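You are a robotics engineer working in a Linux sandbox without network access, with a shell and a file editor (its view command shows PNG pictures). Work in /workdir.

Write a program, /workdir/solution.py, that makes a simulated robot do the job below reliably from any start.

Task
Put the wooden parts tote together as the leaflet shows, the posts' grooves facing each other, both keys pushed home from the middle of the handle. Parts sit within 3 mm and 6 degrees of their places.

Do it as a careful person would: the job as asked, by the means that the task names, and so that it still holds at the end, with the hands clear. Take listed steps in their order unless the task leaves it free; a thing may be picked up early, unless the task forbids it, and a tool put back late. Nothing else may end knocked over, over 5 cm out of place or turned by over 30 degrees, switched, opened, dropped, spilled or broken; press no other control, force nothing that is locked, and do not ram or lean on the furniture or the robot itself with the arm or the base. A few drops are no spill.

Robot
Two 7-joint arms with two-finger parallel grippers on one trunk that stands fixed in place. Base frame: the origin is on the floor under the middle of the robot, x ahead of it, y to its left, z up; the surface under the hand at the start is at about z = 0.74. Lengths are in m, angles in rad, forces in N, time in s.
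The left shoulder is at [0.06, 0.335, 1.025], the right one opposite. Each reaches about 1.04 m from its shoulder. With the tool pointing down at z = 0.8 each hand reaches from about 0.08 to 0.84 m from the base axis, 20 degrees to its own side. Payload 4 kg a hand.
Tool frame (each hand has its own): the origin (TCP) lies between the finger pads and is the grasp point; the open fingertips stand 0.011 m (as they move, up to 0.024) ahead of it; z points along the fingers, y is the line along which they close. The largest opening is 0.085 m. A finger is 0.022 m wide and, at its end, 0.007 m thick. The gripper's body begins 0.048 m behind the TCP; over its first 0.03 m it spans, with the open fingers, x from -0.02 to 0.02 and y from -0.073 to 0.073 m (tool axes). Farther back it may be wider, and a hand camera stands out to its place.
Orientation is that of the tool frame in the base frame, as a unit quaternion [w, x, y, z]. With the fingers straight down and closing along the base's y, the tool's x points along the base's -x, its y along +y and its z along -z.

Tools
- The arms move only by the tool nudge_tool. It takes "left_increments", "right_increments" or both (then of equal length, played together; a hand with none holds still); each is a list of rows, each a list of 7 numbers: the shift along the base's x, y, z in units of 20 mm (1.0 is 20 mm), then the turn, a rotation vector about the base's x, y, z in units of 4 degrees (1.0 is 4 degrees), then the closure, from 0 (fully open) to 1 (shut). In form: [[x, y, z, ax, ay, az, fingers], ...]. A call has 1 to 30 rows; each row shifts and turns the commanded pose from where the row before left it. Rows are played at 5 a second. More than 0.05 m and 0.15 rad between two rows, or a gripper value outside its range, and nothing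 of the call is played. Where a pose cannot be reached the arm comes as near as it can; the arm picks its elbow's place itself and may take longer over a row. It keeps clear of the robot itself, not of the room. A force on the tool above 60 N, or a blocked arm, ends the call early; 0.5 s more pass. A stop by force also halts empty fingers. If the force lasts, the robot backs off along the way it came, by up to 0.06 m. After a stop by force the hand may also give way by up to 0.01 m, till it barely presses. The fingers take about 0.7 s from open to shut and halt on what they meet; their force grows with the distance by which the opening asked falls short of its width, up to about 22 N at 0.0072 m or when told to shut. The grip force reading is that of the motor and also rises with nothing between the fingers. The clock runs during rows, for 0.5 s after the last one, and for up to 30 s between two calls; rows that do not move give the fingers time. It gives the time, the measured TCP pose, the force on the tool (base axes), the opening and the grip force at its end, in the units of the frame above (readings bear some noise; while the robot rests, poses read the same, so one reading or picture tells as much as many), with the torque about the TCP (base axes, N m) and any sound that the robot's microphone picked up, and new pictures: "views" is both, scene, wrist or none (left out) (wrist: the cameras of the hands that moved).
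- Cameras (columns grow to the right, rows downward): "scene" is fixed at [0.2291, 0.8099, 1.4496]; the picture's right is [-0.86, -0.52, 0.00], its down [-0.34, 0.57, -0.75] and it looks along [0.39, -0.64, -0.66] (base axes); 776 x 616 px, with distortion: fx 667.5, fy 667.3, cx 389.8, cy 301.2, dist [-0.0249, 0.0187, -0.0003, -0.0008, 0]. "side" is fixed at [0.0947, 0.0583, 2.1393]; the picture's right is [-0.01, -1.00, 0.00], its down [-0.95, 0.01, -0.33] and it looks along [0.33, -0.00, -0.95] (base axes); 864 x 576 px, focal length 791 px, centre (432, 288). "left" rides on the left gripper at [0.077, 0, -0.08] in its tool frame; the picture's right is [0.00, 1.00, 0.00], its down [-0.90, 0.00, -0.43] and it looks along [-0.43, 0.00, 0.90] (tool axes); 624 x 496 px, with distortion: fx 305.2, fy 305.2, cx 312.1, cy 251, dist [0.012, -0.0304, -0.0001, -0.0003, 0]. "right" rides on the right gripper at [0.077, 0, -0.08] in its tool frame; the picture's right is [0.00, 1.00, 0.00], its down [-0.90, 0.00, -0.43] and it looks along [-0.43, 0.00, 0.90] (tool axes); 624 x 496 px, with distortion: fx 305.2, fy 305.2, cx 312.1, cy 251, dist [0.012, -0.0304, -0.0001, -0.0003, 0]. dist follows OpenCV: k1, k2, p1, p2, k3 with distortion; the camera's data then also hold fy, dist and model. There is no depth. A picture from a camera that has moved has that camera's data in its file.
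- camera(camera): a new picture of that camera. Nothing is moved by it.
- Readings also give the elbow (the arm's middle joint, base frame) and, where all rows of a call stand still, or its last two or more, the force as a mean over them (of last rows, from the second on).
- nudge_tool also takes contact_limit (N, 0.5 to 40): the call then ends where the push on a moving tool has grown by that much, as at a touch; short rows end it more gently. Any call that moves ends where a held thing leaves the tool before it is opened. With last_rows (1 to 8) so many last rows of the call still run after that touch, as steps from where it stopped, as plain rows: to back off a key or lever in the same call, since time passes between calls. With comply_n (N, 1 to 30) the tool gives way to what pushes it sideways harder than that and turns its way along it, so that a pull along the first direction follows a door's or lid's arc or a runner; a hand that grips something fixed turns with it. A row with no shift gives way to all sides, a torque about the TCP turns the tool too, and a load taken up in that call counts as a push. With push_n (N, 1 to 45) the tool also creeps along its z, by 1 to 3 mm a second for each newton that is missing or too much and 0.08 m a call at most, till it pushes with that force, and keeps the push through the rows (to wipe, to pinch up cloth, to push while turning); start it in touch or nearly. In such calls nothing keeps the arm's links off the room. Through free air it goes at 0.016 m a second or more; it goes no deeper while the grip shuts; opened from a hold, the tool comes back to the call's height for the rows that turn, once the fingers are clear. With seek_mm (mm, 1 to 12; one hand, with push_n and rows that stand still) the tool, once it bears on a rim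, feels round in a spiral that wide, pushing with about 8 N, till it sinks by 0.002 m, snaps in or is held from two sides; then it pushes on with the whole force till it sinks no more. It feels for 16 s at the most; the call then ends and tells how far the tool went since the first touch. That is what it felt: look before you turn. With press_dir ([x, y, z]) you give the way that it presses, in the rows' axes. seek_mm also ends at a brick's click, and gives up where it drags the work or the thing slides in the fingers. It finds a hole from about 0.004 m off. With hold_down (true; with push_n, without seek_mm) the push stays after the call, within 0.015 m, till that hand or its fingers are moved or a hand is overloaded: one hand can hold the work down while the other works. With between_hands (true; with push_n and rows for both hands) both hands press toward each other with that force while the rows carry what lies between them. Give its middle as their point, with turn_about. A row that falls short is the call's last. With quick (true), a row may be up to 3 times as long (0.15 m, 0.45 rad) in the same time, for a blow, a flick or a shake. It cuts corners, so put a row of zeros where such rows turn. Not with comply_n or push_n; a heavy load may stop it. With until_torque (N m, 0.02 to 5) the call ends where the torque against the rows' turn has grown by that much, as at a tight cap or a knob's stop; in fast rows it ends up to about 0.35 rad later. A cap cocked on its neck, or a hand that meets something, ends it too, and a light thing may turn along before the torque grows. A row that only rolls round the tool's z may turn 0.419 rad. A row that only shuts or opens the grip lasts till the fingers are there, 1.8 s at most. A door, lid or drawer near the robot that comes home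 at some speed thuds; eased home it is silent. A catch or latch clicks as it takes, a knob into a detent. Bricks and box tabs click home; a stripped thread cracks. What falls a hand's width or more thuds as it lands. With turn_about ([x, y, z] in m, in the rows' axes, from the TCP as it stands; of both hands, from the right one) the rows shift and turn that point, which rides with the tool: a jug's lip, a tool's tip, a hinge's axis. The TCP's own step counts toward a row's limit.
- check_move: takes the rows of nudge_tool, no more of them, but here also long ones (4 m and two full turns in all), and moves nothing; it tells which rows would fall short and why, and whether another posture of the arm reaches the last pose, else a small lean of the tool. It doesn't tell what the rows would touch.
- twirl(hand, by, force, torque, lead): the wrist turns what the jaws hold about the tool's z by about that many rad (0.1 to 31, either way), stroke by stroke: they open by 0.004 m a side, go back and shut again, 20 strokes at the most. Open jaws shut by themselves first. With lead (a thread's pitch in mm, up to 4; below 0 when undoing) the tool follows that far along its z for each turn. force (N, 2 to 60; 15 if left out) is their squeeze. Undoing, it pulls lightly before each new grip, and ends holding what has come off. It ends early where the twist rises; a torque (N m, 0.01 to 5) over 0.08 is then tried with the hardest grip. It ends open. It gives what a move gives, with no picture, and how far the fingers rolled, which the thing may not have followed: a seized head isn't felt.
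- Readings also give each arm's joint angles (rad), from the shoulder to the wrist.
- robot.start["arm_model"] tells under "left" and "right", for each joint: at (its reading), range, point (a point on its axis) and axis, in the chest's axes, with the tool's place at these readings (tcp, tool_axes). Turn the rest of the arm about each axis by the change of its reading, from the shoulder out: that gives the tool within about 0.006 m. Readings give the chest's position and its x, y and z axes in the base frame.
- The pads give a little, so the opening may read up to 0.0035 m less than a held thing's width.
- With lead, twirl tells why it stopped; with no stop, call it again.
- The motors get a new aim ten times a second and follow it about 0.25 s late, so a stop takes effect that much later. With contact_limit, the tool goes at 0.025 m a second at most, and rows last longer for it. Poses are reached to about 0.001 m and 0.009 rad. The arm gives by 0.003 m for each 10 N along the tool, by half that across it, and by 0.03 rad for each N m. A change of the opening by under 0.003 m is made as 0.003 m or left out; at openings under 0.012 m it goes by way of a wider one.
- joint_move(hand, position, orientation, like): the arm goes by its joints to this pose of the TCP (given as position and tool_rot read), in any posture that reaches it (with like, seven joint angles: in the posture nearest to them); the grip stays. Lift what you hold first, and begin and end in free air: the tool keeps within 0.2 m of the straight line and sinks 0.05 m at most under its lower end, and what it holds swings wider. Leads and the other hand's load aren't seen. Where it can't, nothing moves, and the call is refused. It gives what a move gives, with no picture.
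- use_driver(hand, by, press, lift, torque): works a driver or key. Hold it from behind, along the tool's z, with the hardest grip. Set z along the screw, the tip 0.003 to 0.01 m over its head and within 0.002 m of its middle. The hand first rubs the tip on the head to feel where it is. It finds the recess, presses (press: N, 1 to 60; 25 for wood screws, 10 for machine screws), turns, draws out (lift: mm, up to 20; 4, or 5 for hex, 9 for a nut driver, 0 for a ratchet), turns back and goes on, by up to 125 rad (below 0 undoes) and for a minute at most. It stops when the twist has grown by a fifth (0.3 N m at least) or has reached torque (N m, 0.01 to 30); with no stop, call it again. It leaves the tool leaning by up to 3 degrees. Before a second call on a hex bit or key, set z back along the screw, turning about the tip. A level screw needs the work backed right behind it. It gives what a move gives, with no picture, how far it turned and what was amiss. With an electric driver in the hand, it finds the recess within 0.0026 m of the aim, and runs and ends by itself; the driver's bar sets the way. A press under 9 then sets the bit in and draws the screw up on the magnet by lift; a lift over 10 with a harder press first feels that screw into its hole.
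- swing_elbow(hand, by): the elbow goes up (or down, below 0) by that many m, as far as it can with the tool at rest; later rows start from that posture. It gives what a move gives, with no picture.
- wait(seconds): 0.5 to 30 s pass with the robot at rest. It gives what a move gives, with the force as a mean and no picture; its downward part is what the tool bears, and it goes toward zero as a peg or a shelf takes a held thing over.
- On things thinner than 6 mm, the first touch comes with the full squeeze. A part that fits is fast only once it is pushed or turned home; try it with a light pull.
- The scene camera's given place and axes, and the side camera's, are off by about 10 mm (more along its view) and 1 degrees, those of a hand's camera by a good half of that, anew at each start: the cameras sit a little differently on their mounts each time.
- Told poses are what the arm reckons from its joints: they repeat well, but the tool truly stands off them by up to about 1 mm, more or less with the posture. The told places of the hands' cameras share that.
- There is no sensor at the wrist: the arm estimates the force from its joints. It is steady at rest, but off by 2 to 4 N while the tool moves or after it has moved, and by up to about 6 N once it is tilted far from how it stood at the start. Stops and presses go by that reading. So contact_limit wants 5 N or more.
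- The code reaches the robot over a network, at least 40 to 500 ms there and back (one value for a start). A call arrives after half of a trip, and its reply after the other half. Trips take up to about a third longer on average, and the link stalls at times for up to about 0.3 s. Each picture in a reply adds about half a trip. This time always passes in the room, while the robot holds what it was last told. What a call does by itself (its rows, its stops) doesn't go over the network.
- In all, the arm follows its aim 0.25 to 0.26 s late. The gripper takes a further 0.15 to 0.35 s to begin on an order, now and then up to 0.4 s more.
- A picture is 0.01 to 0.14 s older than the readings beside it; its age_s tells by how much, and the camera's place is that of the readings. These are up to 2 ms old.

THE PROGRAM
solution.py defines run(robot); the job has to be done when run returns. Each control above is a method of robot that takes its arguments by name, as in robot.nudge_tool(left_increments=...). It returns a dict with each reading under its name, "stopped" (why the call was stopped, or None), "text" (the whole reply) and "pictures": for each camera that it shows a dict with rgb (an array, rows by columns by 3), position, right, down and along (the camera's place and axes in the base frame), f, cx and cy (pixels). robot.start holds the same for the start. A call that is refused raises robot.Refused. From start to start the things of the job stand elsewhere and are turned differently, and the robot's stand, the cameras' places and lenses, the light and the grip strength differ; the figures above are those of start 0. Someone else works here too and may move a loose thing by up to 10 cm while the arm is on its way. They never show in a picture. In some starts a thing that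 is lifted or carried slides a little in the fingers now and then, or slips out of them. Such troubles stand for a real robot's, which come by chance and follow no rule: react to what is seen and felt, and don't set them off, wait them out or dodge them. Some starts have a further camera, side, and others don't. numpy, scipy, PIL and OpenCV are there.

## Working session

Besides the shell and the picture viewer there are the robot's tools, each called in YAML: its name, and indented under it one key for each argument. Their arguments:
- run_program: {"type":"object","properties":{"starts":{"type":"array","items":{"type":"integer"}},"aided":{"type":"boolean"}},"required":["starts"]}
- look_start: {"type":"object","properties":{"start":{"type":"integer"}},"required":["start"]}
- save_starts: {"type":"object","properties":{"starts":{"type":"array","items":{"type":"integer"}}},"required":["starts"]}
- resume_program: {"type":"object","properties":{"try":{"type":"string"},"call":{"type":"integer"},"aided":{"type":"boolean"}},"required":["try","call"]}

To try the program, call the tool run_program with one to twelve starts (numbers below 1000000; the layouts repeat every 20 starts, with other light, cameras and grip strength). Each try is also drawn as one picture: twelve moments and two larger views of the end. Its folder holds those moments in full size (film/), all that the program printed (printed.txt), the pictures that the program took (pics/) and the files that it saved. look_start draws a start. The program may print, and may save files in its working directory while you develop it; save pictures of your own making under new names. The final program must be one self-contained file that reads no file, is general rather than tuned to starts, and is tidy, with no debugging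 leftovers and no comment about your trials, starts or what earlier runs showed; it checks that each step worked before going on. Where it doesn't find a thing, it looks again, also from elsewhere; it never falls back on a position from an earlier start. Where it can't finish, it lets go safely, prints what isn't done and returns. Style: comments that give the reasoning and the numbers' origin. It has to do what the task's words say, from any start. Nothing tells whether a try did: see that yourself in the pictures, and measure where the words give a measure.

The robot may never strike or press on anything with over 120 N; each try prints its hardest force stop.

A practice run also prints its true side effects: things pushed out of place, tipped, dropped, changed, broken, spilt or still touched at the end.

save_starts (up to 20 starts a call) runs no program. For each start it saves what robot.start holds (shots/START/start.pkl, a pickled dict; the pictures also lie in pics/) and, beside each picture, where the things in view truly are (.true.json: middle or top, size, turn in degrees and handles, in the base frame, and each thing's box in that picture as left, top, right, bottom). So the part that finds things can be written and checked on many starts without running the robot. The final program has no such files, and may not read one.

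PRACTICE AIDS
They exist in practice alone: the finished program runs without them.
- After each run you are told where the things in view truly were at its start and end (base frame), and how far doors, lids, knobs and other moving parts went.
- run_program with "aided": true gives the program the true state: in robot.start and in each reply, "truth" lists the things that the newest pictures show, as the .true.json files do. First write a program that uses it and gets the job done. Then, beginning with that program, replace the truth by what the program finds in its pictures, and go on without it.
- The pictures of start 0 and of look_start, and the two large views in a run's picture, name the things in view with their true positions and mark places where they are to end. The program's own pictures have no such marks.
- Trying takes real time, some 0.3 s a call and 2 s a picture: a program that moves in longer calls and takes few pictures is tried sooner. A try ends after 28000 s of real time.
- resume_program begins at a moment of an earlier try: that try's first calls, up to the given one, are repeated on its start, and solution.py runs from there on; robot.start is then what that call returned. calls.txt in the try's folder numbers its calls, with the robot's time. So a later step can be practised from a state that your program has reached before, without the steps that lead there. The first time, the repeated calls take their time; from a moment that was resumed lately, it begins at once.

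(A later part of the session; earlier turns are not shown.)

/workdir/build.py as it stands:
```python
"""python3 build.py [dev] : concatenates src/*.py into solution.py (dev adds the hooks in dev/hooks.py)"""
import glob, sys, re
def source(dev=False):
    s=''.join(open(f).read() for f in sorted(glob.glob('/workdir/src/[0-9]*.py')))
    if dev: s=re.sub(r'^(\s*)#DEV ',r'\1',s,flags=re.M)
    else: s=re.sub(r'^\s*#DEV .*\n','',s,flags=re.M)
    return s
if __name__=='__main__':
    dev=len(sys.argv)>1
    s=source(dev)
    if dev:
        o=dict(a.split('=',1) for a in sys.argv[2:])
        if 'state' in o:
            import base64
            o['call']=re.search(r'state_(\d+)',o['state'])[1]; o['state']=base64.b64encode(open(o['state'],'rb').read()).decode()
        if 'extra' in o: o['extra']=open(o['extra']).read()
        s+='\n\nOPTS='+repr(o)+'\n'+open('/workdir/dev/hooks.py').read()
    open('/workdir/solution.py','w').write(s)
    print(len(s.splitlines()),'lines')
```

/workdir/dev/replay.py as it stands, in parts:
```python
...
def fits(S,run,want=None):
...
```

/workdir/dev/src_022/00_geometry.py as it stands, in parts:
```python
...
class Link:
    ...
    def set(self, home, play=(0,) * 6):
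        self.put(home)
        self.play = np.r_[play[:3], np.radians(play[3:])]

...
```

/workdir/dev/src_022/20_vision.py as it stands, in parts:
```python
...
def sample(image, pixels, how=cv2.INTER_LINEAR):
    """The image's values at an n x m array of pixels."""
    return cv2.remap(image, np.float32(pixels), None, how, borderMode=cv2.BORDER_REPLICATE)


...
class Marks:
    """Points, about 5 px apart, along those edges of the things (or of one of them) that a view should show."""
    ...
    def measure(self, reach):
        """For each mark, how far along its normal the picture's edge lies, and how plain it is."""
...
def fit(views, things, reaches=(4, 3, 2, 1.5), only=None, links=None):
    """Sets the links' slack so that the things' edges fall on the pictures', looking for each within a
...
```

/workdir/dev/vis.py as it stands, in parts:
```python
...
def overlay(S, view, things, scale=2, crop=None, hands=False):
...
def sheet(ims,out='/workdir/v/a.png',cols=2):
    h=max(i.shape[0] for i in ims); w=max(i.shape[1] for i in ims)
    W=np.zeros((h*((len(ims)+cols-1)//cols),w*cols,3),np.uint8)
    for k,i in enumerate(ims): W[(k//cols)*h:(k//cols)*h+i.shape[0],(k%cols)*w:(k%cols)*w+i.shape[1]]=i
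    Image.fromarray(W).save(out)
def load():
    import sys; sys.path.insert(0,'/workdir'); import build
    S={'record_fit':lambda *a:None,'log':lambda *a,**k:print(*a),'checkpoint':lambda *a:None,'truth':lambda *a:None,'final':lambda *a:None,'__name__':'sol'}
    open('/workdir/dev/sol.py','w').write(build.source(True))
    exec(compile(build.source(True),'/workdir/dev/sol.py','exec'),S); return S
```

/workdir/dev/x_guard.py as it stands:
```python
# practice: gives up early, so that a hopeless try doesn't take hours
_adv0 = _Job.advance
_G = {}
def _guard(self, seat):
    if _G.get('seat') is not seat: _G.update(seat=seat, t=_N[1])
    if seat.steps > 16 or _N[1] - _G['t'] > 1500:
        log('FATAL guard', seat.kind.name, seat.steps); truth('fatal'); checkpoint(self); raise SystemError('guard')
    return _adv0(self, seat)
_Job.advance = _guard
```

View /workdir/v/a.png

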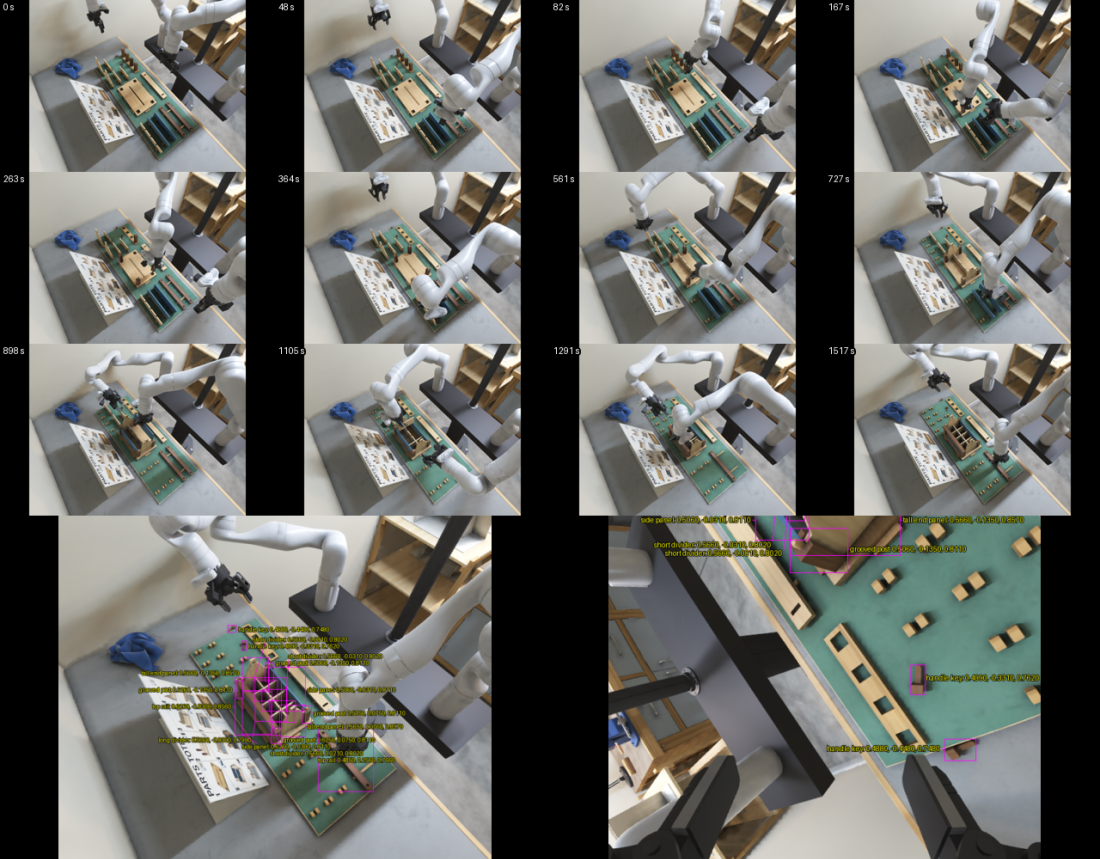

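```bash
cd /workdir; sed -n 935,1030p runs/022_start111/calls.txt | awk '{printf "%s:%s:%s ", $1,$2,substr($4,1,3)}'; echo; python3 - <<'E'
import json,glob,numpy as np
np.set_printoptions(suppress=True,precision=2)
for f in sorted(glob.glob('runs/022_start111/pics/9*_right.json')):
    j=json.load(open(f)); print(f[-14:], np.array(j['position'])*1000, np.array(j['along']), np.array(j['down']))
E
```

```text
935:1336.2:nud 936:1337.1:nud 937:1338.4:swi 938:1340.1:nud 939:1341.0:swi 940:1342.0:nud 941:1343.5:nud 942:1344.3:nud 943:1345.3:swi 944:1346.9:nud 945:1348.6:swi 946:1350.2:nud 947:1351.8:swi 948:1353.2:nud 949:1354.1:swi 950:1354.9:nud 951:1356.5:nud 952:1357.3:nud 953:1358.8:nud 954:1360.4:nud 955:1362.0:swi 956:1363.8:nud 957:1364.9:swi 958:1366.3:nud 959:1367.6:swi 960:1368.7:nud 961:1369.8:nud 962:1370.6:nud 963:1373.0:nud 964:1375.0:nud 965:1376.6:nud 966:1380.0:nud 967:1381.2:nud 968:1382.5:nud 969:1383.4:swi 970:1385.1:nud 971:1386.0:swi 972:1386.8:nud 973:1387.8:swi 974:1388.6:nud 975:1389.4:nud 976:1390.2:nud 977:1391.2:swi 978:1392.2:nud 979:1393.1:swi 980:1393.9:nud 981:1394.8:nud 982:1395.6:nud 983:1396.5:swi 984:1397.5:nud 985:1398.5:swi 986:1399.3:nud 987:1400.1:nud 988:1400.9:nud 989:1401.8:swi 990:1402.8:nud 991:1403.8:swi 992:1404.6:nud 993:1405.4:nud 994:1406.2:nud 995:1407.1:swi 996:1408.2:nud 997:1409.1:swi 998:1409.9:nud 999:1410.7:nud 1000:1411.5:nud 1001:1412.5:swi 1002:1413.5:nud 1003:1414.4:swi 1004:1415.2:nud 1005:1416.2:nud 1006:1417.1:nud 1007:1418.0:swi 1008:1419.0:nud 1009:1420.0:swi 1010:1420.8:nud 1011:1421.6:nud 1012:1422.4:nud 1013:1423.3:swi 1014:1424.4:nud 1015:1425.3:swi 1016:1426.2:nud 1017:1427.0:nud 1018:1427.8:nud 1019:1428.7:swi 1020:1429.7:nud 1021:1430.7:swi 1022:1431.6:nud 1023:1432.4:nud 1024:1433.2:nud 1025:1434.1:swi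 1026:1435.1:nud 1027:1436.1:swi 1028:1436.9:nud 1029:1437.7:nud 1030:1438.5:nud 
903_right.json [625.  -29.4 991. ] [-0.44 -0.   -0.9 ] [-0.9   0.    0.44]
906_right.json [623.5 -29.5 917.5] [-0.43 -0.   -0.9 ] [-0.9   0.    0.43]
910_right.json [623.3 -28.8 972.8] [-0.43 -0.   -0.9 ] [-0.9   0.    0.43]
955_right.json [ 719.2 -207.4 1009.7] [-0.52  0.63 -0.57] [-0.8  -0.6   0.08]
958_right.json [ 719.4 -207.3 1009.6] [-0.53  0.63 -0.57] [-0.8  -0.6   0.08]
962_right.json [ 719.4 -207.2 1009.6] [-0.53  0.63 -0.57] [-0.8  -0.6   0.08]
966_right.json [ 719.3 -207.2 1009.7] [-0.53  0.63 -0.57] [-0.8  -0.6   0.08]
970_right.json [ 719.4 -207.2 1009.6] [-0.53  0.63 -0.57] [-0.8  -0.6   0.08]
```

```bash
cd /workdir; python3 build.py dev extra=dev/x_guard.py
```

```text
2586 lines
```

run_program:
  starts: [111,119]

```text
start 111: the program ran to its end; ended at 626 s after 413 calls; force stops 0; side effects: none; picture: runs/023_start111/film.png
truly, at the start (base frame, m): grooved post middle [0.435, -0.22, 0.807], turned -90.0 degrees; grooved post middle [0.435, -0.28, 0.807], turned 0.0 degrees; grooved post middle [0.435, -0.34, 0.807], turned -90.0 degrees; grooved post middle [0.435, -0.4, 0.807], turned -180.0 degrees; long divider middle [0.665, 0.255, 0.787], turned -90.0 degrees; tall end panel middle [0.665, -0.235, 0.839], turned -90.0 degrees; side panel middle [0.61, 0.255, 0.793], turned -90.0 degrees; top rail middle [0.485, 0.255, 0.766], turned -90.0 degrees; handle key middle [0.498, -0.331, 0.762], turned 56.0 degrees; tall end panel middle [0.665, -0.375, 0.839], turned -90.0 degrees; side panel middle [0.555, 0.255, 0.793], turned -90.0 degrees; top rail middle [0.425, 0.255, 0.766], turned -90.0 degrees; handle key middle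 [0.488, -0.448, 0.748], turned 4.0 degrees; short divider middle [0.6, -0.235, 0.784], turned -90.0 degrees; short divider middle [0.6, -0.375, 0.784], turned -90.0 degrees; short divider middle [0.535, -0.235, 0.784], turned -90.0 degrees
truly, at the end (base frame, m): grooved post middle [0.505, -0.135, 0.811], turned 0.0 degrees; grooved post middle [0.625, -0.134, 0.811], turned 90.0 degrees; grooved post middle [0.625, 0.075, 0.811], turned 180.0 degrees; grooved post middle [0.505, 0.075, 0.811], turned -90.0 degrees; long divider middle [0.665, 0.255, 0.787], turned -90.0 degrees; tall end panel middle [0.665, -0.235, 0.839], turned -90.0 degrees; side panel middle [0.61, 0.255, 0.793], turned -90.0 degrees; top rail middle [0.485, 0.255, 0.766], turned -90.0 degrees; handle key middle [0.498, -0.331, 0.762], turned 56.0 degrees; tall end panel middle [0.665, -0.375, 0.839], turned -90.0 degrees; side panel middle [0.555, 0.255, 0.793], turned -90.0 degrees; top rail middle [0.425, 0.255, 0.766], turned -90.0 degrees; handle key middle [0.488, -0.448, 0.748], turned 4.0 degrees; short divider middle [0.6, -0.235, 0.784], turned -90.0 degrees; short divider middle [0.6, -0.375, 0.784], turned -90.0 degrees; short divider middle [0.535, -0.235, 0.784], turned -90.0 degrees
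Setback: the long divider is not where it was.
Setback: the long divider is not where it was.
Stopped: index -1 is out of bounds for axis 0 with size 0.
Not set in: long divider, end panel, end panel, side panel, side panel, short divider, short divider, short divider, top rail, top rail, handle, key, key

start 119: the program ran to its end; ended at 1752 s after 1171 calls; force stops 0; side effects: none; picture: runs/023_start119/film.png
truly, at the start (base frame, m): grooved post middle [0.385, -0.12, 0.807], turned -90.0 degrees; grooved post middle [0.385, -0.18, 0.807], turned 0.0 degrees; grooved post middle [0.385, -0.24, 0.807], turned -90.0 degrees; grooved post middle [0.385, -0.3, 0.807], turned -180.0 degrees; long divider middle [0.615, 0.355, 0.787], turned -90.0 degrees; tall end panel middle [0.615, -0.135, 0.839], turned -90.0 degrees; side panel middle [0.56, 0.355, 0.793], turned -90.0 degrees; top rail middle [0.435, 0.355, 0.766], turned -90.0 degrees; handle key middle [0.341, -0.234, 0.762], turned 145.0 degrees; tall end panel middle [0.615, -0.275, 0.839], turned -90.0 degrees; side panel middle [0.505, 0.355, 0.793], turned -90.0 degrees; top rail middle [0.375, 0.355, 0.766], turned -90.0 degrees; handle key middle [0.395, -0.347, 0.753], turned 28.0 degrees; short divider middle [0.55, -0.135, 0.784], turned -90.0 degrees; short divider middle [0.55, -0.275, 0.784], turned -90.0 degrees; short divider middle [0.485, -0.135, 0.784], turned -90.0 degrees
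truly, at the end (base frame, m): grooved post middle [0.456, -0.035, 0.812], turned 0.0 degrees; grooved post middle [0.455, 0.175, 0.811], turned -90.0 degrees; grooved post middle [0.575, 0.175, 0.811], turned -179.0 degrees; grooved post middle [0.576, -0.035, 0.811], turned 90.0 degrees; long divider middle [0.515, 0.07, 0.799], turned 90.0 degrees; tall end panel middle [0.515, 0.175, 0.857], turned 0.0 degrees; side panel middle [0.456, 0.07, 0.811], turned 90.0 degrees; top rail middle [0.576, 0.07, 0.856], turned -90.0 degrees; handle key middle [0.516, -0.038, 0.931], turned -90.0 degrees; tall end panel middle [0.516, -0.035, 0.857], turned -180.0 degrees; side panel middle [0.576, 0.07, 0.811], turned -90.0 degrees; top rail middle [0.456, 0.069, 0.857], turned 90.0 degrees; handle key middle [0.516, 0.178, 0.931], turned 90.0 degrees; short divider middle [0.515, 0.07, 0.802], turned 0.0 degrees; short divider middle [0.516, 0.019, 0.802], turned 0.0 degrees; short divider middle [0.516, 0.121, 0.802], turned -180.0 degrees
The tote is complete.
```

```bash
cd /workdir; grep -v -E "   play|   slide|   poise|raised elbow|  grooves|   host" runs/023_start111/log.txt | awk '$1>=290 || $1<70' | cut -c1-190 | grep -v "^ *\[" | head -90
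```

```text
  62   85.5 view 0.81 9 [-1.129 -2.88  -1.888 -0.004 -0.001  0.005]
  62   85.5 view 0.78 7 [ 4.81  -5.533 -2.746  0.    -0.005  0.005]
  62   85.5 view 0.72 7 [ 7.993 -0.68  -1.709 -0.002 -0.003  0.007]
  62   85.5 view 0.74 5 [ 4.134  2.964 -3.579 -0.003 -0.     0.007]
  62   85.5 view 0.96 6 [ 8.533  5.266 10.47   0.001 -0.002  0.007]
  62   85.5 view 0.94 5 [ 7.911 -1.309 10.95   0.    -0.003  0.006]
  62   85.5 view 0.95 6 [ 1.552 -0.775 12.064 -0.001 -0.     0.008]
  62   85.5 view 0.96 5 [ 1.84   5.902 12.073  0.001 -0.003  0.008]
  62   85.5 kit [564.75  -29.39  754.077  -0.     -0.      0.   ] ('left', array([-1.1 , -1.61, -4.14]), array([-0.09, -0.04,  0.3 ])) ('right', array([ 2.75, -9.05,  7.63]), array([-0.1 , -
  62   85.5 arm slack [[-0.12 -0.29 -0.69 -0.15  0.07 -0.04]
 300  427.8     candidate [135.7 293.7 -34.5] up [-0.18  0.   -0.98] heading 90 edges 0 0 outline 0.74 sunk 1.0
 300  427.8    borne out 0 1 across 0 0
 300  427.8     candidate [137.6 287.5 -33.7] up [ 0.25 -0.01 -0.97] heading -90 edges 0 0.1 outline 0.87 sunk 1.0
 300  427.8     candidate [129.5 292.  -41.5] up [-0.06 -0.01 -1.  ] heading 90 edges 0 0 outline 0.0 sunk 1.0
 300  427.8    borne out 119 318 across 5 36
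 300  427.8     candidate [151.5 325.5 -18. ] up [-0.74  0.   -0.67] heading 90 edges 119 0.29 outline 0.28 sunk 0.85
 300  427.8     candidate [126.5 293.6 -35.7] up [ 0.09 -0.   -1.  ] heading 90 edges 0 0 outline 0.0 sunk 1.0
 300  427.8    borne out 5 351 across 0 160
 300  427.8     candidate [102.7 509.1  51.3] up [ 0.52 -0.16 -0.84] heading -169 edges 5 0.01 outline 0.91 sunk 0.0
 300  427.8    borne out 2 203 across 0 100
 300  427.8     candidate [126.3 556.2  81.2] up [ 0.34  0.93 -0.11] heading 119 edges 2 0.01 outline 0.99 sunk 0.01
 300  427.8    borne out 2 283 across 0 118
 300  427.8     candidate [134.3 532.2  77.9] up [ 0.18 -0.73  0.66] heading 1 edges 2 0.01 outline 0.96 sunk 0.0
 300  427.8    borne out 14 249 across 1 110
 300  427.8     candidate [149.8 538.9  84.6] up [0.23 0.9  0.37] heading 17 edges 14 0.05 outline 0.95 sunk 0.0
 300  427.8    borne out 5 299 across 2 109
 300  427.8     candidate [149.7 534.9  84.6] up [ 0.25 -0.9   0.36] heading -29 edges 5 0.02 outline 0.92 sunk 0.0
 300  427.8    borne out 7 212 across 6 103
 300  427.8     candidate [141.3 544.9  87.3] up [ 0.19 -0.93  0.32] heading -17 edges 7 0.03 outline 0.97 sunk 0.0
 300  427.8    borne out 0 226 across 0 103
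 300  427.8     candidate [172.2 591.8  17.7] up [-0.38  0.01  0.92] heading 175 edges 0 0.0 outline 0.94 sunk 0.0
 300  427.8    borne out 7 215 across 1 98
 300  427.8     candidate [148.4 542.1  81.7] up [-0.15 -0.89  0.42] heading -165 edges 7 0.03 outline 0.94 sunk 0.01
 320  464.7     candidate [-303.1  400.4  -97.2] up [ 0.64 -0.77 -0.07] heading 172 edges 0 0 outline 0.0 sunk 0.48
 320  464.7    borne out 21 107 across 19 78
 320  464.7     candidate [-254.2  353.5  -60.7] up [ 0.6   0.8  -0.01] heading 3 edges 21 0.19 outline 0.23 sunk 0.65
 320  464.7    borne out 22 98 across 20 72
 320  464.7     candidate [-252.3  366.2  -62.9] up [0.58 0.81 0.03] heading -4 edges 22 0.22 outline 0.14 sunk 0.69
 320  464.7    borne out 40 134 across 34 100
 320  464.7     candidate [-249.6  361.7  -52.3] up [0.62 0.78 0.1 ] heading -8 edges 40 0.3 outline 0.15 sunk 0.63
 320  464.7    borne out 27 133 across 26 99
 320  464.7     candidate [-253.5  365.2  -46.4] up [-0.62  0.78 -0.08] heading -8 edges 27 0.2 outline 0.43 sunk 0.56
 341  499.4    borne out 4 151 across 0 3
 341  499.4     candidate [-69.2 390.5 -30.3] up [-0.39  0.01 -0.92] heading 0 edges 4 0.02 outline -0.89 sunk 1.0
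 341  499.4    borne out 71 104 across 0 0
 341  499.4     candidate [-67.3 393.8 -42. ] up [-0.46  0.01 -0.89] heading 1 edges 71 0.68 outline -0.5 sunk 1.0
 341  499.4    borne out 149 403 across 8 54
 341  499.4     candidate [-108.   414.3   -0.5] up [ 0.48  0.22 -0.85] heading 173 edges 149 0.26 outline 0.65 sunk 0.36
 341  499.4    borne out 189 483 across 23 171
 341  499.4     candidate [-66.6 425.3  21.5] up [0.44 0.01 0.9 ] heading 1 edges 189 0.2 outline 0.76 sunk 0.01
 341  499.4    borne out 64 76 across 0 0
 341  499.4     candidate [ -9.6 393.6 -32. ] up [-0.43 -0.01 -0.9 ] heading 0 edges 64 0.84 outline -0.28 sunk 1.0
 341  499.4    borne out 22 489 across 4 205
 341  499.4     candidate [-219.6  460.6   -3.9] up [ 0.98  0.02 -0.2 ] heading -100 edges 22 0.04 outline 0.82 sunk 0.0
 341  499.4    borne out 19 477 across 5 217
 341  499.4     candidate [-221.7  462.4   -5.9] up [0.98 0.03 0.18] heading 78 edges 19 0.04 outline 0.82 sunk 0.01
 341  499.4    borne out 124 472 across 10 199
 341  499.4     candidate [-222.7  209.2   26. ] up [ 0.61  0.04 -0.79] heading -87 edges 124 0.09 outline 0.77 sunk 0.0
 341  499.4    borne out 20 550 across 3 219
 341  499.4     candidate [-213.4  469.2    4.3] up [-0.99 -0.01 -0.14] heading 70 edges 20 0.04 outline 0.82 sunk 0.0
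 341  499.4    borne out 114 453 across 19 213
 341  499.4     candidate [-211.1  221.5   35.3] up [0.59 0.01 0.8 ] heading 89 edges 114 0.14 outline 0.7 sunk 0.0
 341  499.4    borne out 15 363 across 6 144
 341  499.4     candidate [-216.   161.9   55.7] up [ 0.7  -0.68  0.22] heading 115 edges 15 0.04 outline 0.7 sunk 0.01
 341  499.4    borne out 20 401 across 9 194
 341  499.4     candidate [-216.4  217.1   29.6] up [ 0.46 -0.11  0.88] heading 92 edges 20 0.05 outline 0.78 sunk 0.0
 341  499.4    borne out 27 584 across 8 231
 341  499.4     candidate [-212.   422.9   10.1] up [-0.99  0.13  0.04] heading 73 edges 27 0.05 outline 0.75 sunk 0.0
 341  499.4    borne out 14 444 across 5 186
 341  499.4     candidate [-201.8  171.2   97.3] up [ 0.36 -0.88  0.32] heading 120 edges 14 0.03 outline 0.7 sunk 0.0
 367  546.4   patches long divider [(124.0, 283.0, -0.0, 0.97), (117.0, 311.0, -0.0, 0.75), (189.0, 573.0, -14.0, 1.04), (-79.0, 278.0, 17.0, 0.61), (-143.0, 358.0, 17.0, 1.62), (120.0, 190.
 367  546.4    borne out 84 249 across 15 68
 367  546.4     candidate [138.3 190.9  15.1] up [ 0.61 -0.06  0.79] heading 89 edges 84 0.33 outline -0.14 sunk 0.03
 367  546.4    borne out 44 152 across 26 89
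 367  546.4     candidate [132.4 191.9  23. ] up [0.57 0.8  0.19] heading 161 edges 44 0.28 outline 0.09 sunk 0.29
 367  546.4    borne out 45 178 across 20 102
 367  546.4     candidate [137.  187.2  20.7] up [-0.56 -0.81  0.19] heading -23 edges 45 0.25 outline -0.28 sunk 0.29
 367  546.4    borne out 35 95 across 26 66
 367  546.4     candidate [159.2 264.1 -19.8] up [ 0.57  0.82 -0.03] heading -177 edges 35 0.37 outline 0.4 sunk 0.58
 367  546.4    borne out 66 218 across 40 119
 367  546.4     candidate [127.3 189.3  31.4] up [0.59 0.79 0.17] heading 162 edges 66 0.3 outline -0.01 sunk 0.23
 389  579.8    borne out 0 0 across 0 0
 389  579.8     candidate [132.7 294.7 -34.7] up [-0.11 -0.02 -0.99] heading 90 edges 0 0.0 outline 0.85 sunk 1.0
 389  579.8     candidate [129.  302.2 -35.7] up [ 0.01 -0.   -1.  ] heading 90 edges 0 0 outline 0.0 sunk 1.0
 389  579.8    borne out 1 1 across 0 0
 389  579.8     candidate [137.5 285.8 -32.8] up [ 0.23  0.   -0.97] heading -90 edges 1 0.29 outline 0.85 sunk 1.0
 389  579.8    borne out 29 43 across 1 8
 389  579.8     candidate [113.2 242.6 -33.9] up [ 0.49 -0.08 -0.87] heading 90 edges 29 0.59 outline 0.57 sunk 1.0
 389  579.8    borne out 212 464 across 51 184
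 389  579.8     candidate [102.9 285.4  32.5] up [-0.11  0.    0.99] heading 90 edges 212 0.37 outline 0.85 sunk 0.0
```

```bash
cd /workdir; grep -v -E "   play|   slide|   poise|raised elbow|  grooves|   host|candidate|borne out" runs/023_start111/log.txt | awk '$1>=62' | cut -c1-170 | grep -E "kit|PLAN|pick look|TROUBLE|FOUND|SITS|observe|audit|leaflet" | head -60;  grep -B3 TROUBLE runs/023_start111/log.txt | cut -c1-170; ls runs/023_start111/pics | grep png | tr '\n' ' '; cat dev/p1.py
```

```text
  62   85.5 kit [564.75  -29.39  754.077  -0.     -0.      0.   ] ('left', array([-1.1 , -1.61, -4.14]), array([-0.09, -0.04,  0.3 ])) ('right', array([ 2.75, -9.05,  7.6
  74  123.9 leaflet [163.5  -1.6] -0.3 0.72
  74  123.9 PLAN post [ 60. 105.] right from [-130. -310.] tool z [-0.21  0.   -0.98] y [0. 1. 0.] at [ 2.  0. 92.] area 130
  81  134.5   pick look [ 0.03  0.03 -0.01] [ 0.    0.04 -0.09] arm [ 0.13 -0.12  0.34]
  98  162.3   observe 0.85 moved [ 0.5 -0.  -0.2] [-0.2  0.1  0.1] base [0.04 0.05]
 101  164.6   observe 0.83 moved [-0.3 -0.1  0.3] [-0.1  0.2 -0.1] base [-0.05  0.13]
 105  168.7   observe 0.88 moved [-0.2  0.2  0.3] [0.2 0.1 0. ] base [0.55 0.01]
 108  171.4   observe 0.86 moved [ 0.1  0.  -0.1] [ 0.   0.2 -0. ] base [-0.06  0.03]
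 112  174.4   SITS post 0.89 [-0.46  0.12 -0.59] [ 0.09  0.56 -0.21] gain 0
 112  174.4 PLAN post [  60. -105.] right from [-130. -250.] tool z [ 0.  0. -1.] y [-1.  0.  0.] at [ 0.  0. 90.] area 130
 119  183.8   pick look [ 0.05  0.   -0.01] [-0.01  0.02  0.03] arm [-0.31  0.19  0.24]
 133  204.9   observe 0.92 moved [ 0.4 -0.   0.2] [ 0.2  0.2 -0. ] base [ 0.06 -0.11]
 136  207.4   observe 0.93 moved [ 0.2  0.  -0.2] [ 0.  -0.2  0. ] base [ 0.1  -0.04]
 140  211.6   observe 0.92 moved [-0.2 -0.   0.3] [-0.1  0.2 -0. ] base [ 0.05 -0.02]
 143  214.3   observe 0.9 moved [ 0.1 -0.1 -0. ] [-0.2 -0.1  0.1] base [ 0.03 -0.04]
 147  217.7   SITS post 0.88 [ 0.33 -0.47 -1.17] [-0.56  0.03 -0.  ] gain 0
 147  217.7 PLAN post [-60. 105.] right from [-130. -370.] tool z [ 0.  0. -1.] y [1. 0. 0.] at [ 0.  0. 90.] area 130
 154  226.8   pick look [-0.18  0.13 -0.02] [0.02 0.15 0.26] arm [-0.36  0.34 -0.24]
 181  270.1   observe 0.8 moved [-0.6  0.1 -0.8] [-0.2  0.1 -0.3] base [0.05 0.01]
 184  272.4   observe 0.84 moved [-0.3 -0.2  0.4] [-0.1  0.2  0.2] base [0.06 0.02]
 189  277.7   observe 0.8 moved [-0.5 -0.2  0.5] [-0.1  0.4  0.2] base [-0.03  0.02]
 192  280.1   observe 0.81 moved [-0.2 -0.1  0.2] [-0.1  0.3 -0. ] base [0.03 0.09]
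 196  283.3   SITS post 0.85 [-0.37  0.36 -0.58] [0.54 0.17 0.03] gain 0
 196  283.3 PLAN post [ -60. -105.] right from [-130. -190.] tool z [ 0.  0. -1.] y [1. 0. 0.] at [ 0.  0. 90.] area 130
 202  292.1   pick look [-0.06 -0.21 -0.01] [ 0.03  0.09 -0.07] arm [-0.34  0.04  0.48]
 218  316.0   observe 0.86 moved [-0.7 -0.2  0.7] [-0.2 -0.1 -0. ] base [ 0.1  -0.09]
 221  318.1   observe 0.8 moved [-0.2 -0.   0.3] [-0.1  0.8  0. ] base [0.05 0.01]
 227  324.6   observe 0.85 moved [-0.2  0.   0.1] [ 0.1 -0.3 -0. ] base [ 0.03 -0.03]
 230  327.3   observe 0.85 moved [0. 0. 0.] [-0.   0.4 -0.1] base [ 0.11 -0.03]
 234  331.0   SITS post 0.85 [ 0.04  0.33 -1.41] [ 0.61 -0.07 -0.24] gain 0
 234  331.0 PLAN long divider [0. 0.] left from [100. 285.] tool z [ 0.  0. -1.] y [1. 0. 0.] at [ 0.  0. 62.] area 130
 242  342.8   pick look [-0.18 -0.02  0.03] [-0.   -0.24 -0.26] arm [ 0.55 -0.23  0.32]
 242  342.8 TROUBLE the long divider is not where it was
 267  376.0 FOUND long divider [ 99.9 284.7  33.3] up [ 0.01 -0.01  1.  ] heading 90
 267  376.0 PLAN long divider [0. 0.] left from [100. 285.] tool z [ 0.  0. -1.] y [-1.  0.  0.] at [ 0.  0. 62.] area 130
 275  397.4   pick look [-0.08 -1.64  5.7 ] [-1.99 -0.03 -0.24] arm [-0.86  0.39  0.86]
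 275  397.4 TROUBLE the long divider is not where it was
 241  342.8    play left 4  err [-0.5  0.6 -0.3] 0.21 F [ 0.7 -0.5  1.2] gap 26.4 swivel 10 roll -91  
 242  342.8   pick look [-0.18 -0.02  0.03] [-0.   -0.24 -0.26] arm [ 0.55 -0.23  0.32]
 242  342.8    borne out 66 140 across 16 27
 242  342.8 TROUBLE the long divider is not where it was
--
 274  397.4    raised elbow left 15 swivel -21 -15
 275  397.4   pick look [-0.08 -1.64  5.7 ] [-1.99 -0.03 -0.24] arm [-0.86  0.39  0.86]
 275  397.4    borne out 110 142 across 12 25
 275  397.4 TROUBLE the long divider is not where it was
000_left.png 000_right.png 000_scene.png 000_side.png 020_left.png 026_left.png 034_left.png 039_left.png 051_right.png 056_right.png 062_right.png 076_right.png 080_right.png 091_right.png 099_right.png 119_right.png 120_left.png 122_right.png 123_left.png 126_right.png 127_left.png 130_right.png 131_left.png 134_right.png 135_left.png 143_right.png 158_right.png 159_left.png 161_right.png 162_left.png 165_right.png 166_left.png 169_right.png 170_left.png 173_right.png 174_left.png 182_right.png 211_right.png 212_left.png 214_right.png 215_left.png 219_right.png 220_left.png 223_right.png 224_left.png 227_right.png 228_left.png 234_right.png 251_right.png 252_left.png 254_right.png 255_left.png 260_right.png 261_left.png 263_right.png 264_left.png 268_right.png 269_left.png 277_left.png 288_left.png 293_left.png 298_left.png 301_left.png 304_left.png 313_left.png 320_left.png 325_left.png 330_left.png 336_left.png 339_left.png 343_left.png 351_left.png 355_left.png 361_left.png 363_left.png 367_left.png 370_left.png 383_left.png 398_left.png 401_left.png 411_left.png 416_left.png 422_left.png 425_left.png 434_left.png 437_left.png 442_left.png 449_left.png 452_left.png """p1.py scale run:call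 ...: the plain views of the last fit at a call"""
import vis,replay,numpy as np,sys,cv2
S=vis.load(); globals().update({k:v for k,v in S.items() if k[:2]!='__'})
sc=float(sys.argv[1]); ims=[]
for a in sys.argv[2:]:
    run,n=a.split(':'); n=int(n)
    o=max((o for k,o in replay.fits(S,run,lambda k:k==n)),key=lambda o:len(o[0]))
    for v in o[0][:4]: ims.append(cv2.resize(np.array(v.picture['rgb']),None,fx=sc,fy=sc,interpolation=cv2.INTER_AREA))
vis.sheet(ims,cols=4)
```

```bash
cd /workdir; python3 - <<'E'
import cv2,numpy as np
ims=[cv2.imread(f'runs/023_start111/pics/{n}_left.png') for n in (277,313,298,304)]
cv2.imwrite('v/a.png',np.vstack([np.hstack(ims[:2]),np.hstack(ims[2:])]))
E
sed -n 1,40p dev/vis.py | cut -c1-200; cat dev/replay.py | cut -c1-200
```

```text
"""dev helpers: overlay of marks on a view"""
import numpy as np, cv2
from PIL import Image
def overlay(S, view, things, scale=2, crop=None, hands=False):
    m=S['Marks'](view,things); blockers=view.hands
    im=cv2.resize(np.clip(view.rgb,0,255).astype(np.uint8),None,fx=scale,fy=scale,interpolation=cv2.INTER_CUBIC)
    if len(m.owner):
        f=m.found(); px=m.pixels
        for (u,v),w,ok in zip((px+.5)*scale-.5,m.weight,f):
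            if w==0: continue
            c=(255,255,0) if w<.2 else ((0,255,0) if ok>.5 else (255,0,0))
            im[int(round(v)),int(round(u))]=c
            if scale>=2 and w>=.2: im[int(round(v))+1,int(round(u))]=c; im[int(round(v)),int(round(u))+1]=c
    if hands:
        for cs in S['carry'](np.linalg.inv(view.pose),blockers.corners):
            if cs[:,2].min()>5:
                h=cv2.convexHull(((view.project(cs)+.5)*scale).astype(np.int32)); cv2.polylines(im,[h],True,(255,0,255),1)
    if crop: x0,y0,x1,y1=[int(c*scale) for c in crop]; im=im[y0:y1,x0:x1]
    return im
def sheet(ims,out='/workdir/v/a.png',cols=2):
    h=max(i.shape[0] for i in ims); w=max(i.shape[1] for i in ims)
    W=np.zeros((h*((len(ims)+cols-1)//cols),w*cols,3),np.uint8)
    for k,i in enumerate(ims): W[(k//cols)*h:(k//cols)*h+i.shape[0],(k%cols)*w:(k%cols)*w+i.shape[1]]=i
    Image.fromarray(W).save(out)
def load():
    import sys; sys.path.insert(0,'/workdir'); import build
    S={'record_fit':lambda *a:None,'log':lambda *a,**k:print(*a),'checkpoint':lambda *a:None,'truth':lambda *a:None,'final':lambda *a:None,'__name__':'sol'}
    open('/workdir/dev/sol.py','w').write(build.source(True))
    exec(compile(build.source(True),'/workdir/dev/sol.py','exec'),S); return S
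"""loads the fits recorded in a run, with their pictures"""
import pickle,zlib,io,glob,os,re,numpy as np,json
from PIL import Image
def pictures(run):
    calls=[int(l.split()[0]) for l in open(f'/workdir/runs/{run}/calls.txt') if l.split()[-1]=='camera']
    files=sorted((f for f in glob.glob(f'/workdir/runs/{run}/pics/*.png') if not os.path.basename(f).startswith('000')),key=lambda f:int(os.path.basename(f).split('_')[0]))
    return dict(zip(calls[len(calls)-len(files):],files))
def fits(S,run,want=None):
    m=pictures(run)
    class U(pickle.Unpickler):
        def persistent_load(s,p):
            if p[0]=='pic':
                n,c=p[1].split('_'); f=m.get(int(n)) or f'/workdir/runs/{run}/pics/000_{c}.png'
                return dict(p[2],rgb=np.array(Image.open(f).convert('RGB')),file=f)
            if p[0]=='g': return S[p[1].replace('_Job','Job')]
    f=open(f'/workdir/runs/{run}/fits.pkl','rb')
    while True:
        try: n,d=pickle.load(f)
        except EOFError: return
        if want is None or want(n):
            o=U(io.BytesIO(zlib.decompress(d))).load()
            for v in o[0]:
                for k in('rgb','colours'): v.__dict__.pop(k,None)
            yield n,o
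```

View /workdir/v/a.png

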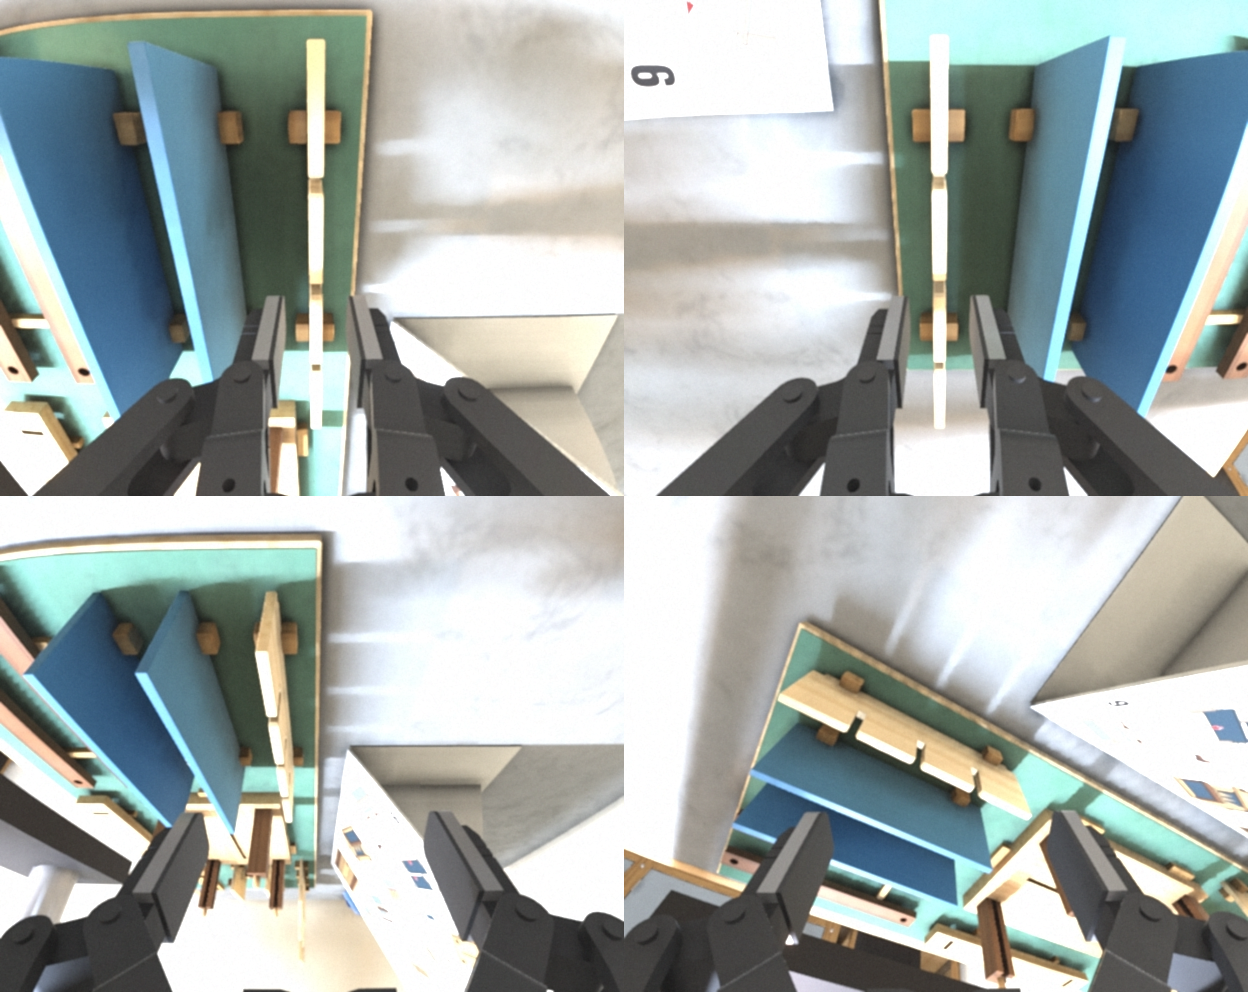

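```bash
cd /workdir/dev; python3 - <<'E'
import vis,replay,numpy as np,json,glob
S=vis.load(); globals().update({k:v for k,v in S.items() if k[:2]!='__'})
np.set_printoptions(suppress=True,precision=3)
j=json.load(open('/workdir/runs/023_start111/pics/277_left.json')); print({k:j[k] for k in j if k in('f','fy','cx','cy','dist','model')})
ims=[]
for n,o in replay.fits(S,'023_start111',lambda k:k in(242,275)):
    views,things,reaches,only=o
    if len(reaches)==4 and reaches[0]==4:
        fit(views,things)
        ims.append(vis.overlay(S,views[0],things,2,(100,0,420,496)))
vis.sheet(ims,cols=2)
ds=[]
for f in glob.glob('/workdir/runs/0[12]*_start*/pics/000_left.json')+glob.glob('/workdir/runs/0[12]*_start*/pics/000_right.json'):
    j=json.load(open(f)); ds.append(tuple([j['f']]+list(j.get('dist',[0]*5)[:2])))
ds=np.array(sorted(set(ds),key=lambda d:d[1])); print(len(ds),ds[:4],ds[-4:])
E
```

```text
{'f': 305.2, 'cx': 312.1, 'cy': 251.0, 'fy': 305.2, 'dist': [0.012, -0.0304, -0.0001, -0.0003, 0], 'model': 'radial'}
1 [[305.2     0.012  -0.03 ]] [[305.2     0.012  -0.03 ]]
```

View /workdir/v/a.png

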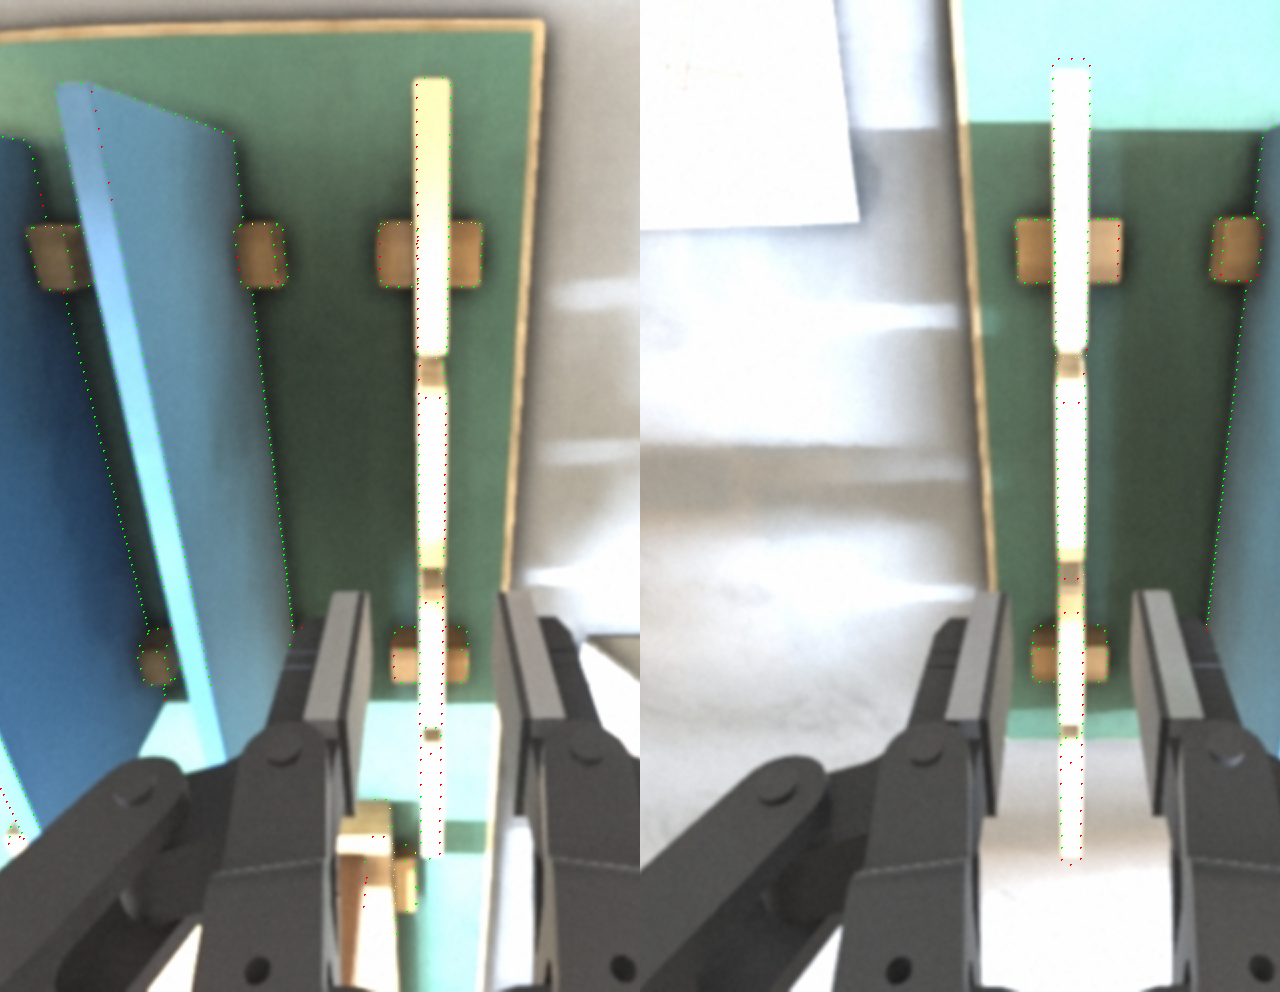

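```bash
cd /workdir; grep -n camera runs/022_start111/calls.txt | tail -14 | tr '\n' ' '; echo; sed -n 880,936p runs/022_start111/calls.txt | awk '{printf "%s:%s:%s ", $1,$2,substr($4,1,3)}'; echo; grep -c joint_move runs/022_start111/calls.txt
cd dev; cat > b1.py <<'E'
"""edge bias against brightness"""
import vis,replay,numpy as np,sys,pickle,glob,os
S=vis.load(); S['log']=lambda *a,**k:None; globals().update({k:v for k,v in S.items() if k[:2]!='__'})
rows=[]
for ri,run in enumerate(sys.argv[2:]):
    for n,o in replay.fits(S,run,lambda k:k>75 and k%4==0):
        views,things,reaches,only=o
        if only or reaches!=(4,3,2,1.5): continue
        fit(views,things)
        for v in views:
            m=Marks(v,things)
            if not len(m.owner): continue
            off,plain=m.measure(2.5)
            raw=np.float32(v.picture['rgb'])
            c=m.pixels+off[:,None]*m.normals
            side=sample(raw,c[:,None]+np.array([-2.5,2.5])[:,None]*m.normals[:,None])
            ok=(m.weight>=0.6)&(plain>0.5)
            cam=int('right' in v.picture['serial'])
            rows.append(np.c_[np.full(len(off),ri),np.full(len(off),cam),off,side.reshape(-1,6),m.points[:,2]][ok])
pickle.dump(np.concatenate(rows),open(sys.argv[1],'wb'))
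E
(python3 b1.py /tmp/b1a.pkl 023_start111 023_start119 021_start70 021_start72 021_start73 021_start74 021_start75 & python3 b1.py /tmp/b1b.pkl 021_start76 021_start77 021_start78 021_start80 021_start81 021_start82 021_start83; wait)
python3 - <<'E'
import pickle,numpy as np
a,b=(pickle.load(open(f'/tmp/b1{k}.pkl','rb')) for k in 'ab'); b[:,0]+=7; d=np.r_[a,b]
s0,s1=d[:,3:6],d[:,6:9]; sg=np.sign(s0.sum(1)-s1.sum(1)); off=d[:,2]*sg   # toward the dark side
hi=np.where(sg[:,None]>0,s0,s1); lo=np.where(sg[:,None]>0,s1,s0)
clip=(hi>=250).sum(1); ratio=np.log((hi.mean(1)+10)/(lo.mean(1)+10))
for run in range(14):
    for cam in (0,1):
        k=(d[:,0]==run)&(d[:,1]==cam)
        print(run,cam,k.sum(),'| by clipped',*[f'{np.median(off[k&(clip==c)]):5.2f}({(k&(clip==c)).sum()})' if (k&(clip==c)).sum()>20 else '  -  ' for c in range(4)],'| unclipped by ratio',*[f'{np.median(off[q]):5.2f}' if (q:=k&(clip==0)&(ratio>r0)&(ratio<r1)).sum()>20 else '  -  ' for r0,r1 in((0,.3),(.3,.6),(.6,.9),(.9,3))])
E
```

```text
852:852 1221.5 s camera 853:853 1221.6 s camera 860:860 1232.2 s camera 895:895 1282.3 s camera 896:896 1282.5 s camera 898:898 1284.7 s camera 899:899 1284.9 s camera 902:902 1288.9 s camera 903:903 1289.1 s camera 905:905 1291.5 s camera 906:906 1291.7 s camera 909:909 1294.8 s camera 910:910 1295.0 s camera 921:921 1311.5 s camera 
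880:1262.9:swi 881:1264.5:nud 882:1265.6:swi 883:1266.8:nud 884:1267.9:swi 885:1269.5:nud 886:1270.5:nud 887:1272.3:nud 888:1274.1:swi 889:1275.7:nud 890:1276.9:swi 891:1278.7:nud 892:1280.0:swi 893:1281.2:nud 894:1282.2:swi 895:1282.3:cam 896:1282.5:cam 897:1284.6:nud 898:1284.7:cam 899:1284.9:cam 900:1286.8:nud 901:1288.8:nud 902:1288.9:cam 903:1289.1:cam 904:1291.4:nud 905:1291.5:cam 906:1291.7:cam 907:1293.5:nud 908:1294.7:nud 909:1294.8:cam 910:1295.0:cam 911:1296.7:nud 912:1298.0:nud 913:1298.9:swi 914:1300.8:nud 915:1302.5:nud 916:1304.1:nud 917:1305.7:nud 918:1307.5:nud 919:1309.2:nud 920:1311.4:nud 921:1311.5:cam 922:1314.3:nud 923:1316.0:nud 924:1317.0:nud 925:1319.2:nud 926:1321.3:nud 927:1323.3:nud 928:1325.0:nud 929:1326.5:swi 930:1328.2:nud 931:1330.2:swi 932:1331.8:nud 933:1333.0:swi 934:1335.4:nud 935:1336.2:nud 936:1337.1:nud 
0
0 0 3436 | by clipped  0.15(1377)  0.18(528)  0.52(1021)  0.58(510) | unclipped by ratio  0.03  0.15  0.25  0.15
0 1 3758 | by clipped -0.01(3678) -0.00(80)   -     -   | unclipped by ratio -0.02 -0.01 -0.01  0.01
1 0 11848 | by clipped  0.04(10610)  0.14(1238)   -     -   | unclipped by ratio  0.00 -0.00  0.03  0.11
1 1 13968 | by clipped  0.02(12668)  0.05(947)  0.19(349)   -   | unclipped by ratio  0.00 -0.01  0.02  0.08
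2 0 11772 | by clipped  0.03(11770)   -     -     -   | unclipped by ratio  0.01  0.02  0.03  0.06
2 1 15047 | by clipped  0.02(14789)  0.09(222)  0.11(36)   -   | unclipped by ratio -0.00  0.01  0.02  0.05
3 0 26642 | by clipped  0.01(25944)  0.02(644)  0.21(45)   -   | unclipped by ratio -0.01  0.01  0.02  0.03
3 1 16317 | by clipped  0.09(15681)  0.23(463)  0.35(153)   -   | unclipped by ratio  0.02  0.06  0.10  0.21
4 0 19154 | by clipped  0.04(19149)   -     -     -   | unclipped by ratio  0.01  0.02  0.05  0.08
4 1 15280 | by clipped  0.02(15271)   -     -     -   | unclipped by ratio -0.02  0.01  0.02  0.07
5 0 18101 | by clipped  0.04(17959)  0.01(142)   -     -   | unclipped by ratio  0.00  0.03  0.04  0.06
5 1 16516 | by clipped  0.07(15882)  0.16(620)   -     -   | unclipped by ratio -0.01  0.05  0.08  0.16
6 0 8807 | by clipped  0.07(8709)  0.06(98)   -     -   | unclipped by ratio  0.06  0.05  0.08  0.08
6 1 7865 | by clipped  0.07(7440)  0.14(289)  0.17(136)   -   | unclipped by ratio  0.05  0.04  0.06  0.14
7 0 17878 | by clipped  0.05(17878)   -     -     -   | unclipped by ratio  0.02  0.03  0.06  0.08
7 1 12756 | by clipped  0.06(12720) -0.21(22)   -     -   | unclipped by ratio  0.00  0.04  0.07  0.14
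8 0 16055 | by clipped  0.11(16050)   -     -     -   | unclipped by ratio  0.03  0.06  0.14  0.22
8 1 14342 | by clipped  0.00(12956)  0.05(1308)  0.13(78)   -   | unclipped by ratio -0.06 -0.00  0.01  0.07
9 0 13604 | by clipped  0.08(13552)  0.09(52)   -     -   | unclipped by ratio  0.03  0.05  0.09  0.16
9 1 11111 | by clipped  0.05(11111)   -     -     -   | unclipped by ratio -0.02  0.04  0.05  0.12
10 0 14151 | by clipped  0.06(14151)   -     -     -   | unclipped by ratio  0.01  0.05  0.08  0.09
10 1 10788 | by clipped  0.04(10785)   -     -     -   | unclipped by ratio  0.01  0.04  0.06  0.08
11 0 13273 | by clipped  0.09(12891)  0.09(382)   -     -   | unclipped by ratio  0.04  0.07  0.11  0.14
11 1 17704 | by clipped  0.08(17178)  0.11(416)  0.31(87)  0.30(23) | unclipped by ratio  0.03  0.07  0.08  0.15
12 0 9199 | by clipped  0.02(8930)  0.05(185)  0.09(84)   -   | unclipped by ratio -0.01  0.01  0.03  0.05
12 1 16997 | by clipped -0.00(14940)  0.02(1377)  0.13(583)  0.15(97) | unclipped by ratio -0.02 -0.01 -0.00  0.03
13 0 13475 | by clipped  0.11(13387)  0.17(88)   -     -   | unclipped by ratio  0.06  0.09  0.15  0.16
13 1 14836 | by clipped  0.03(14781)  0.12(39)   -     -   | unclipped by ratio -0.01  0.02  0.02  0.07
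```

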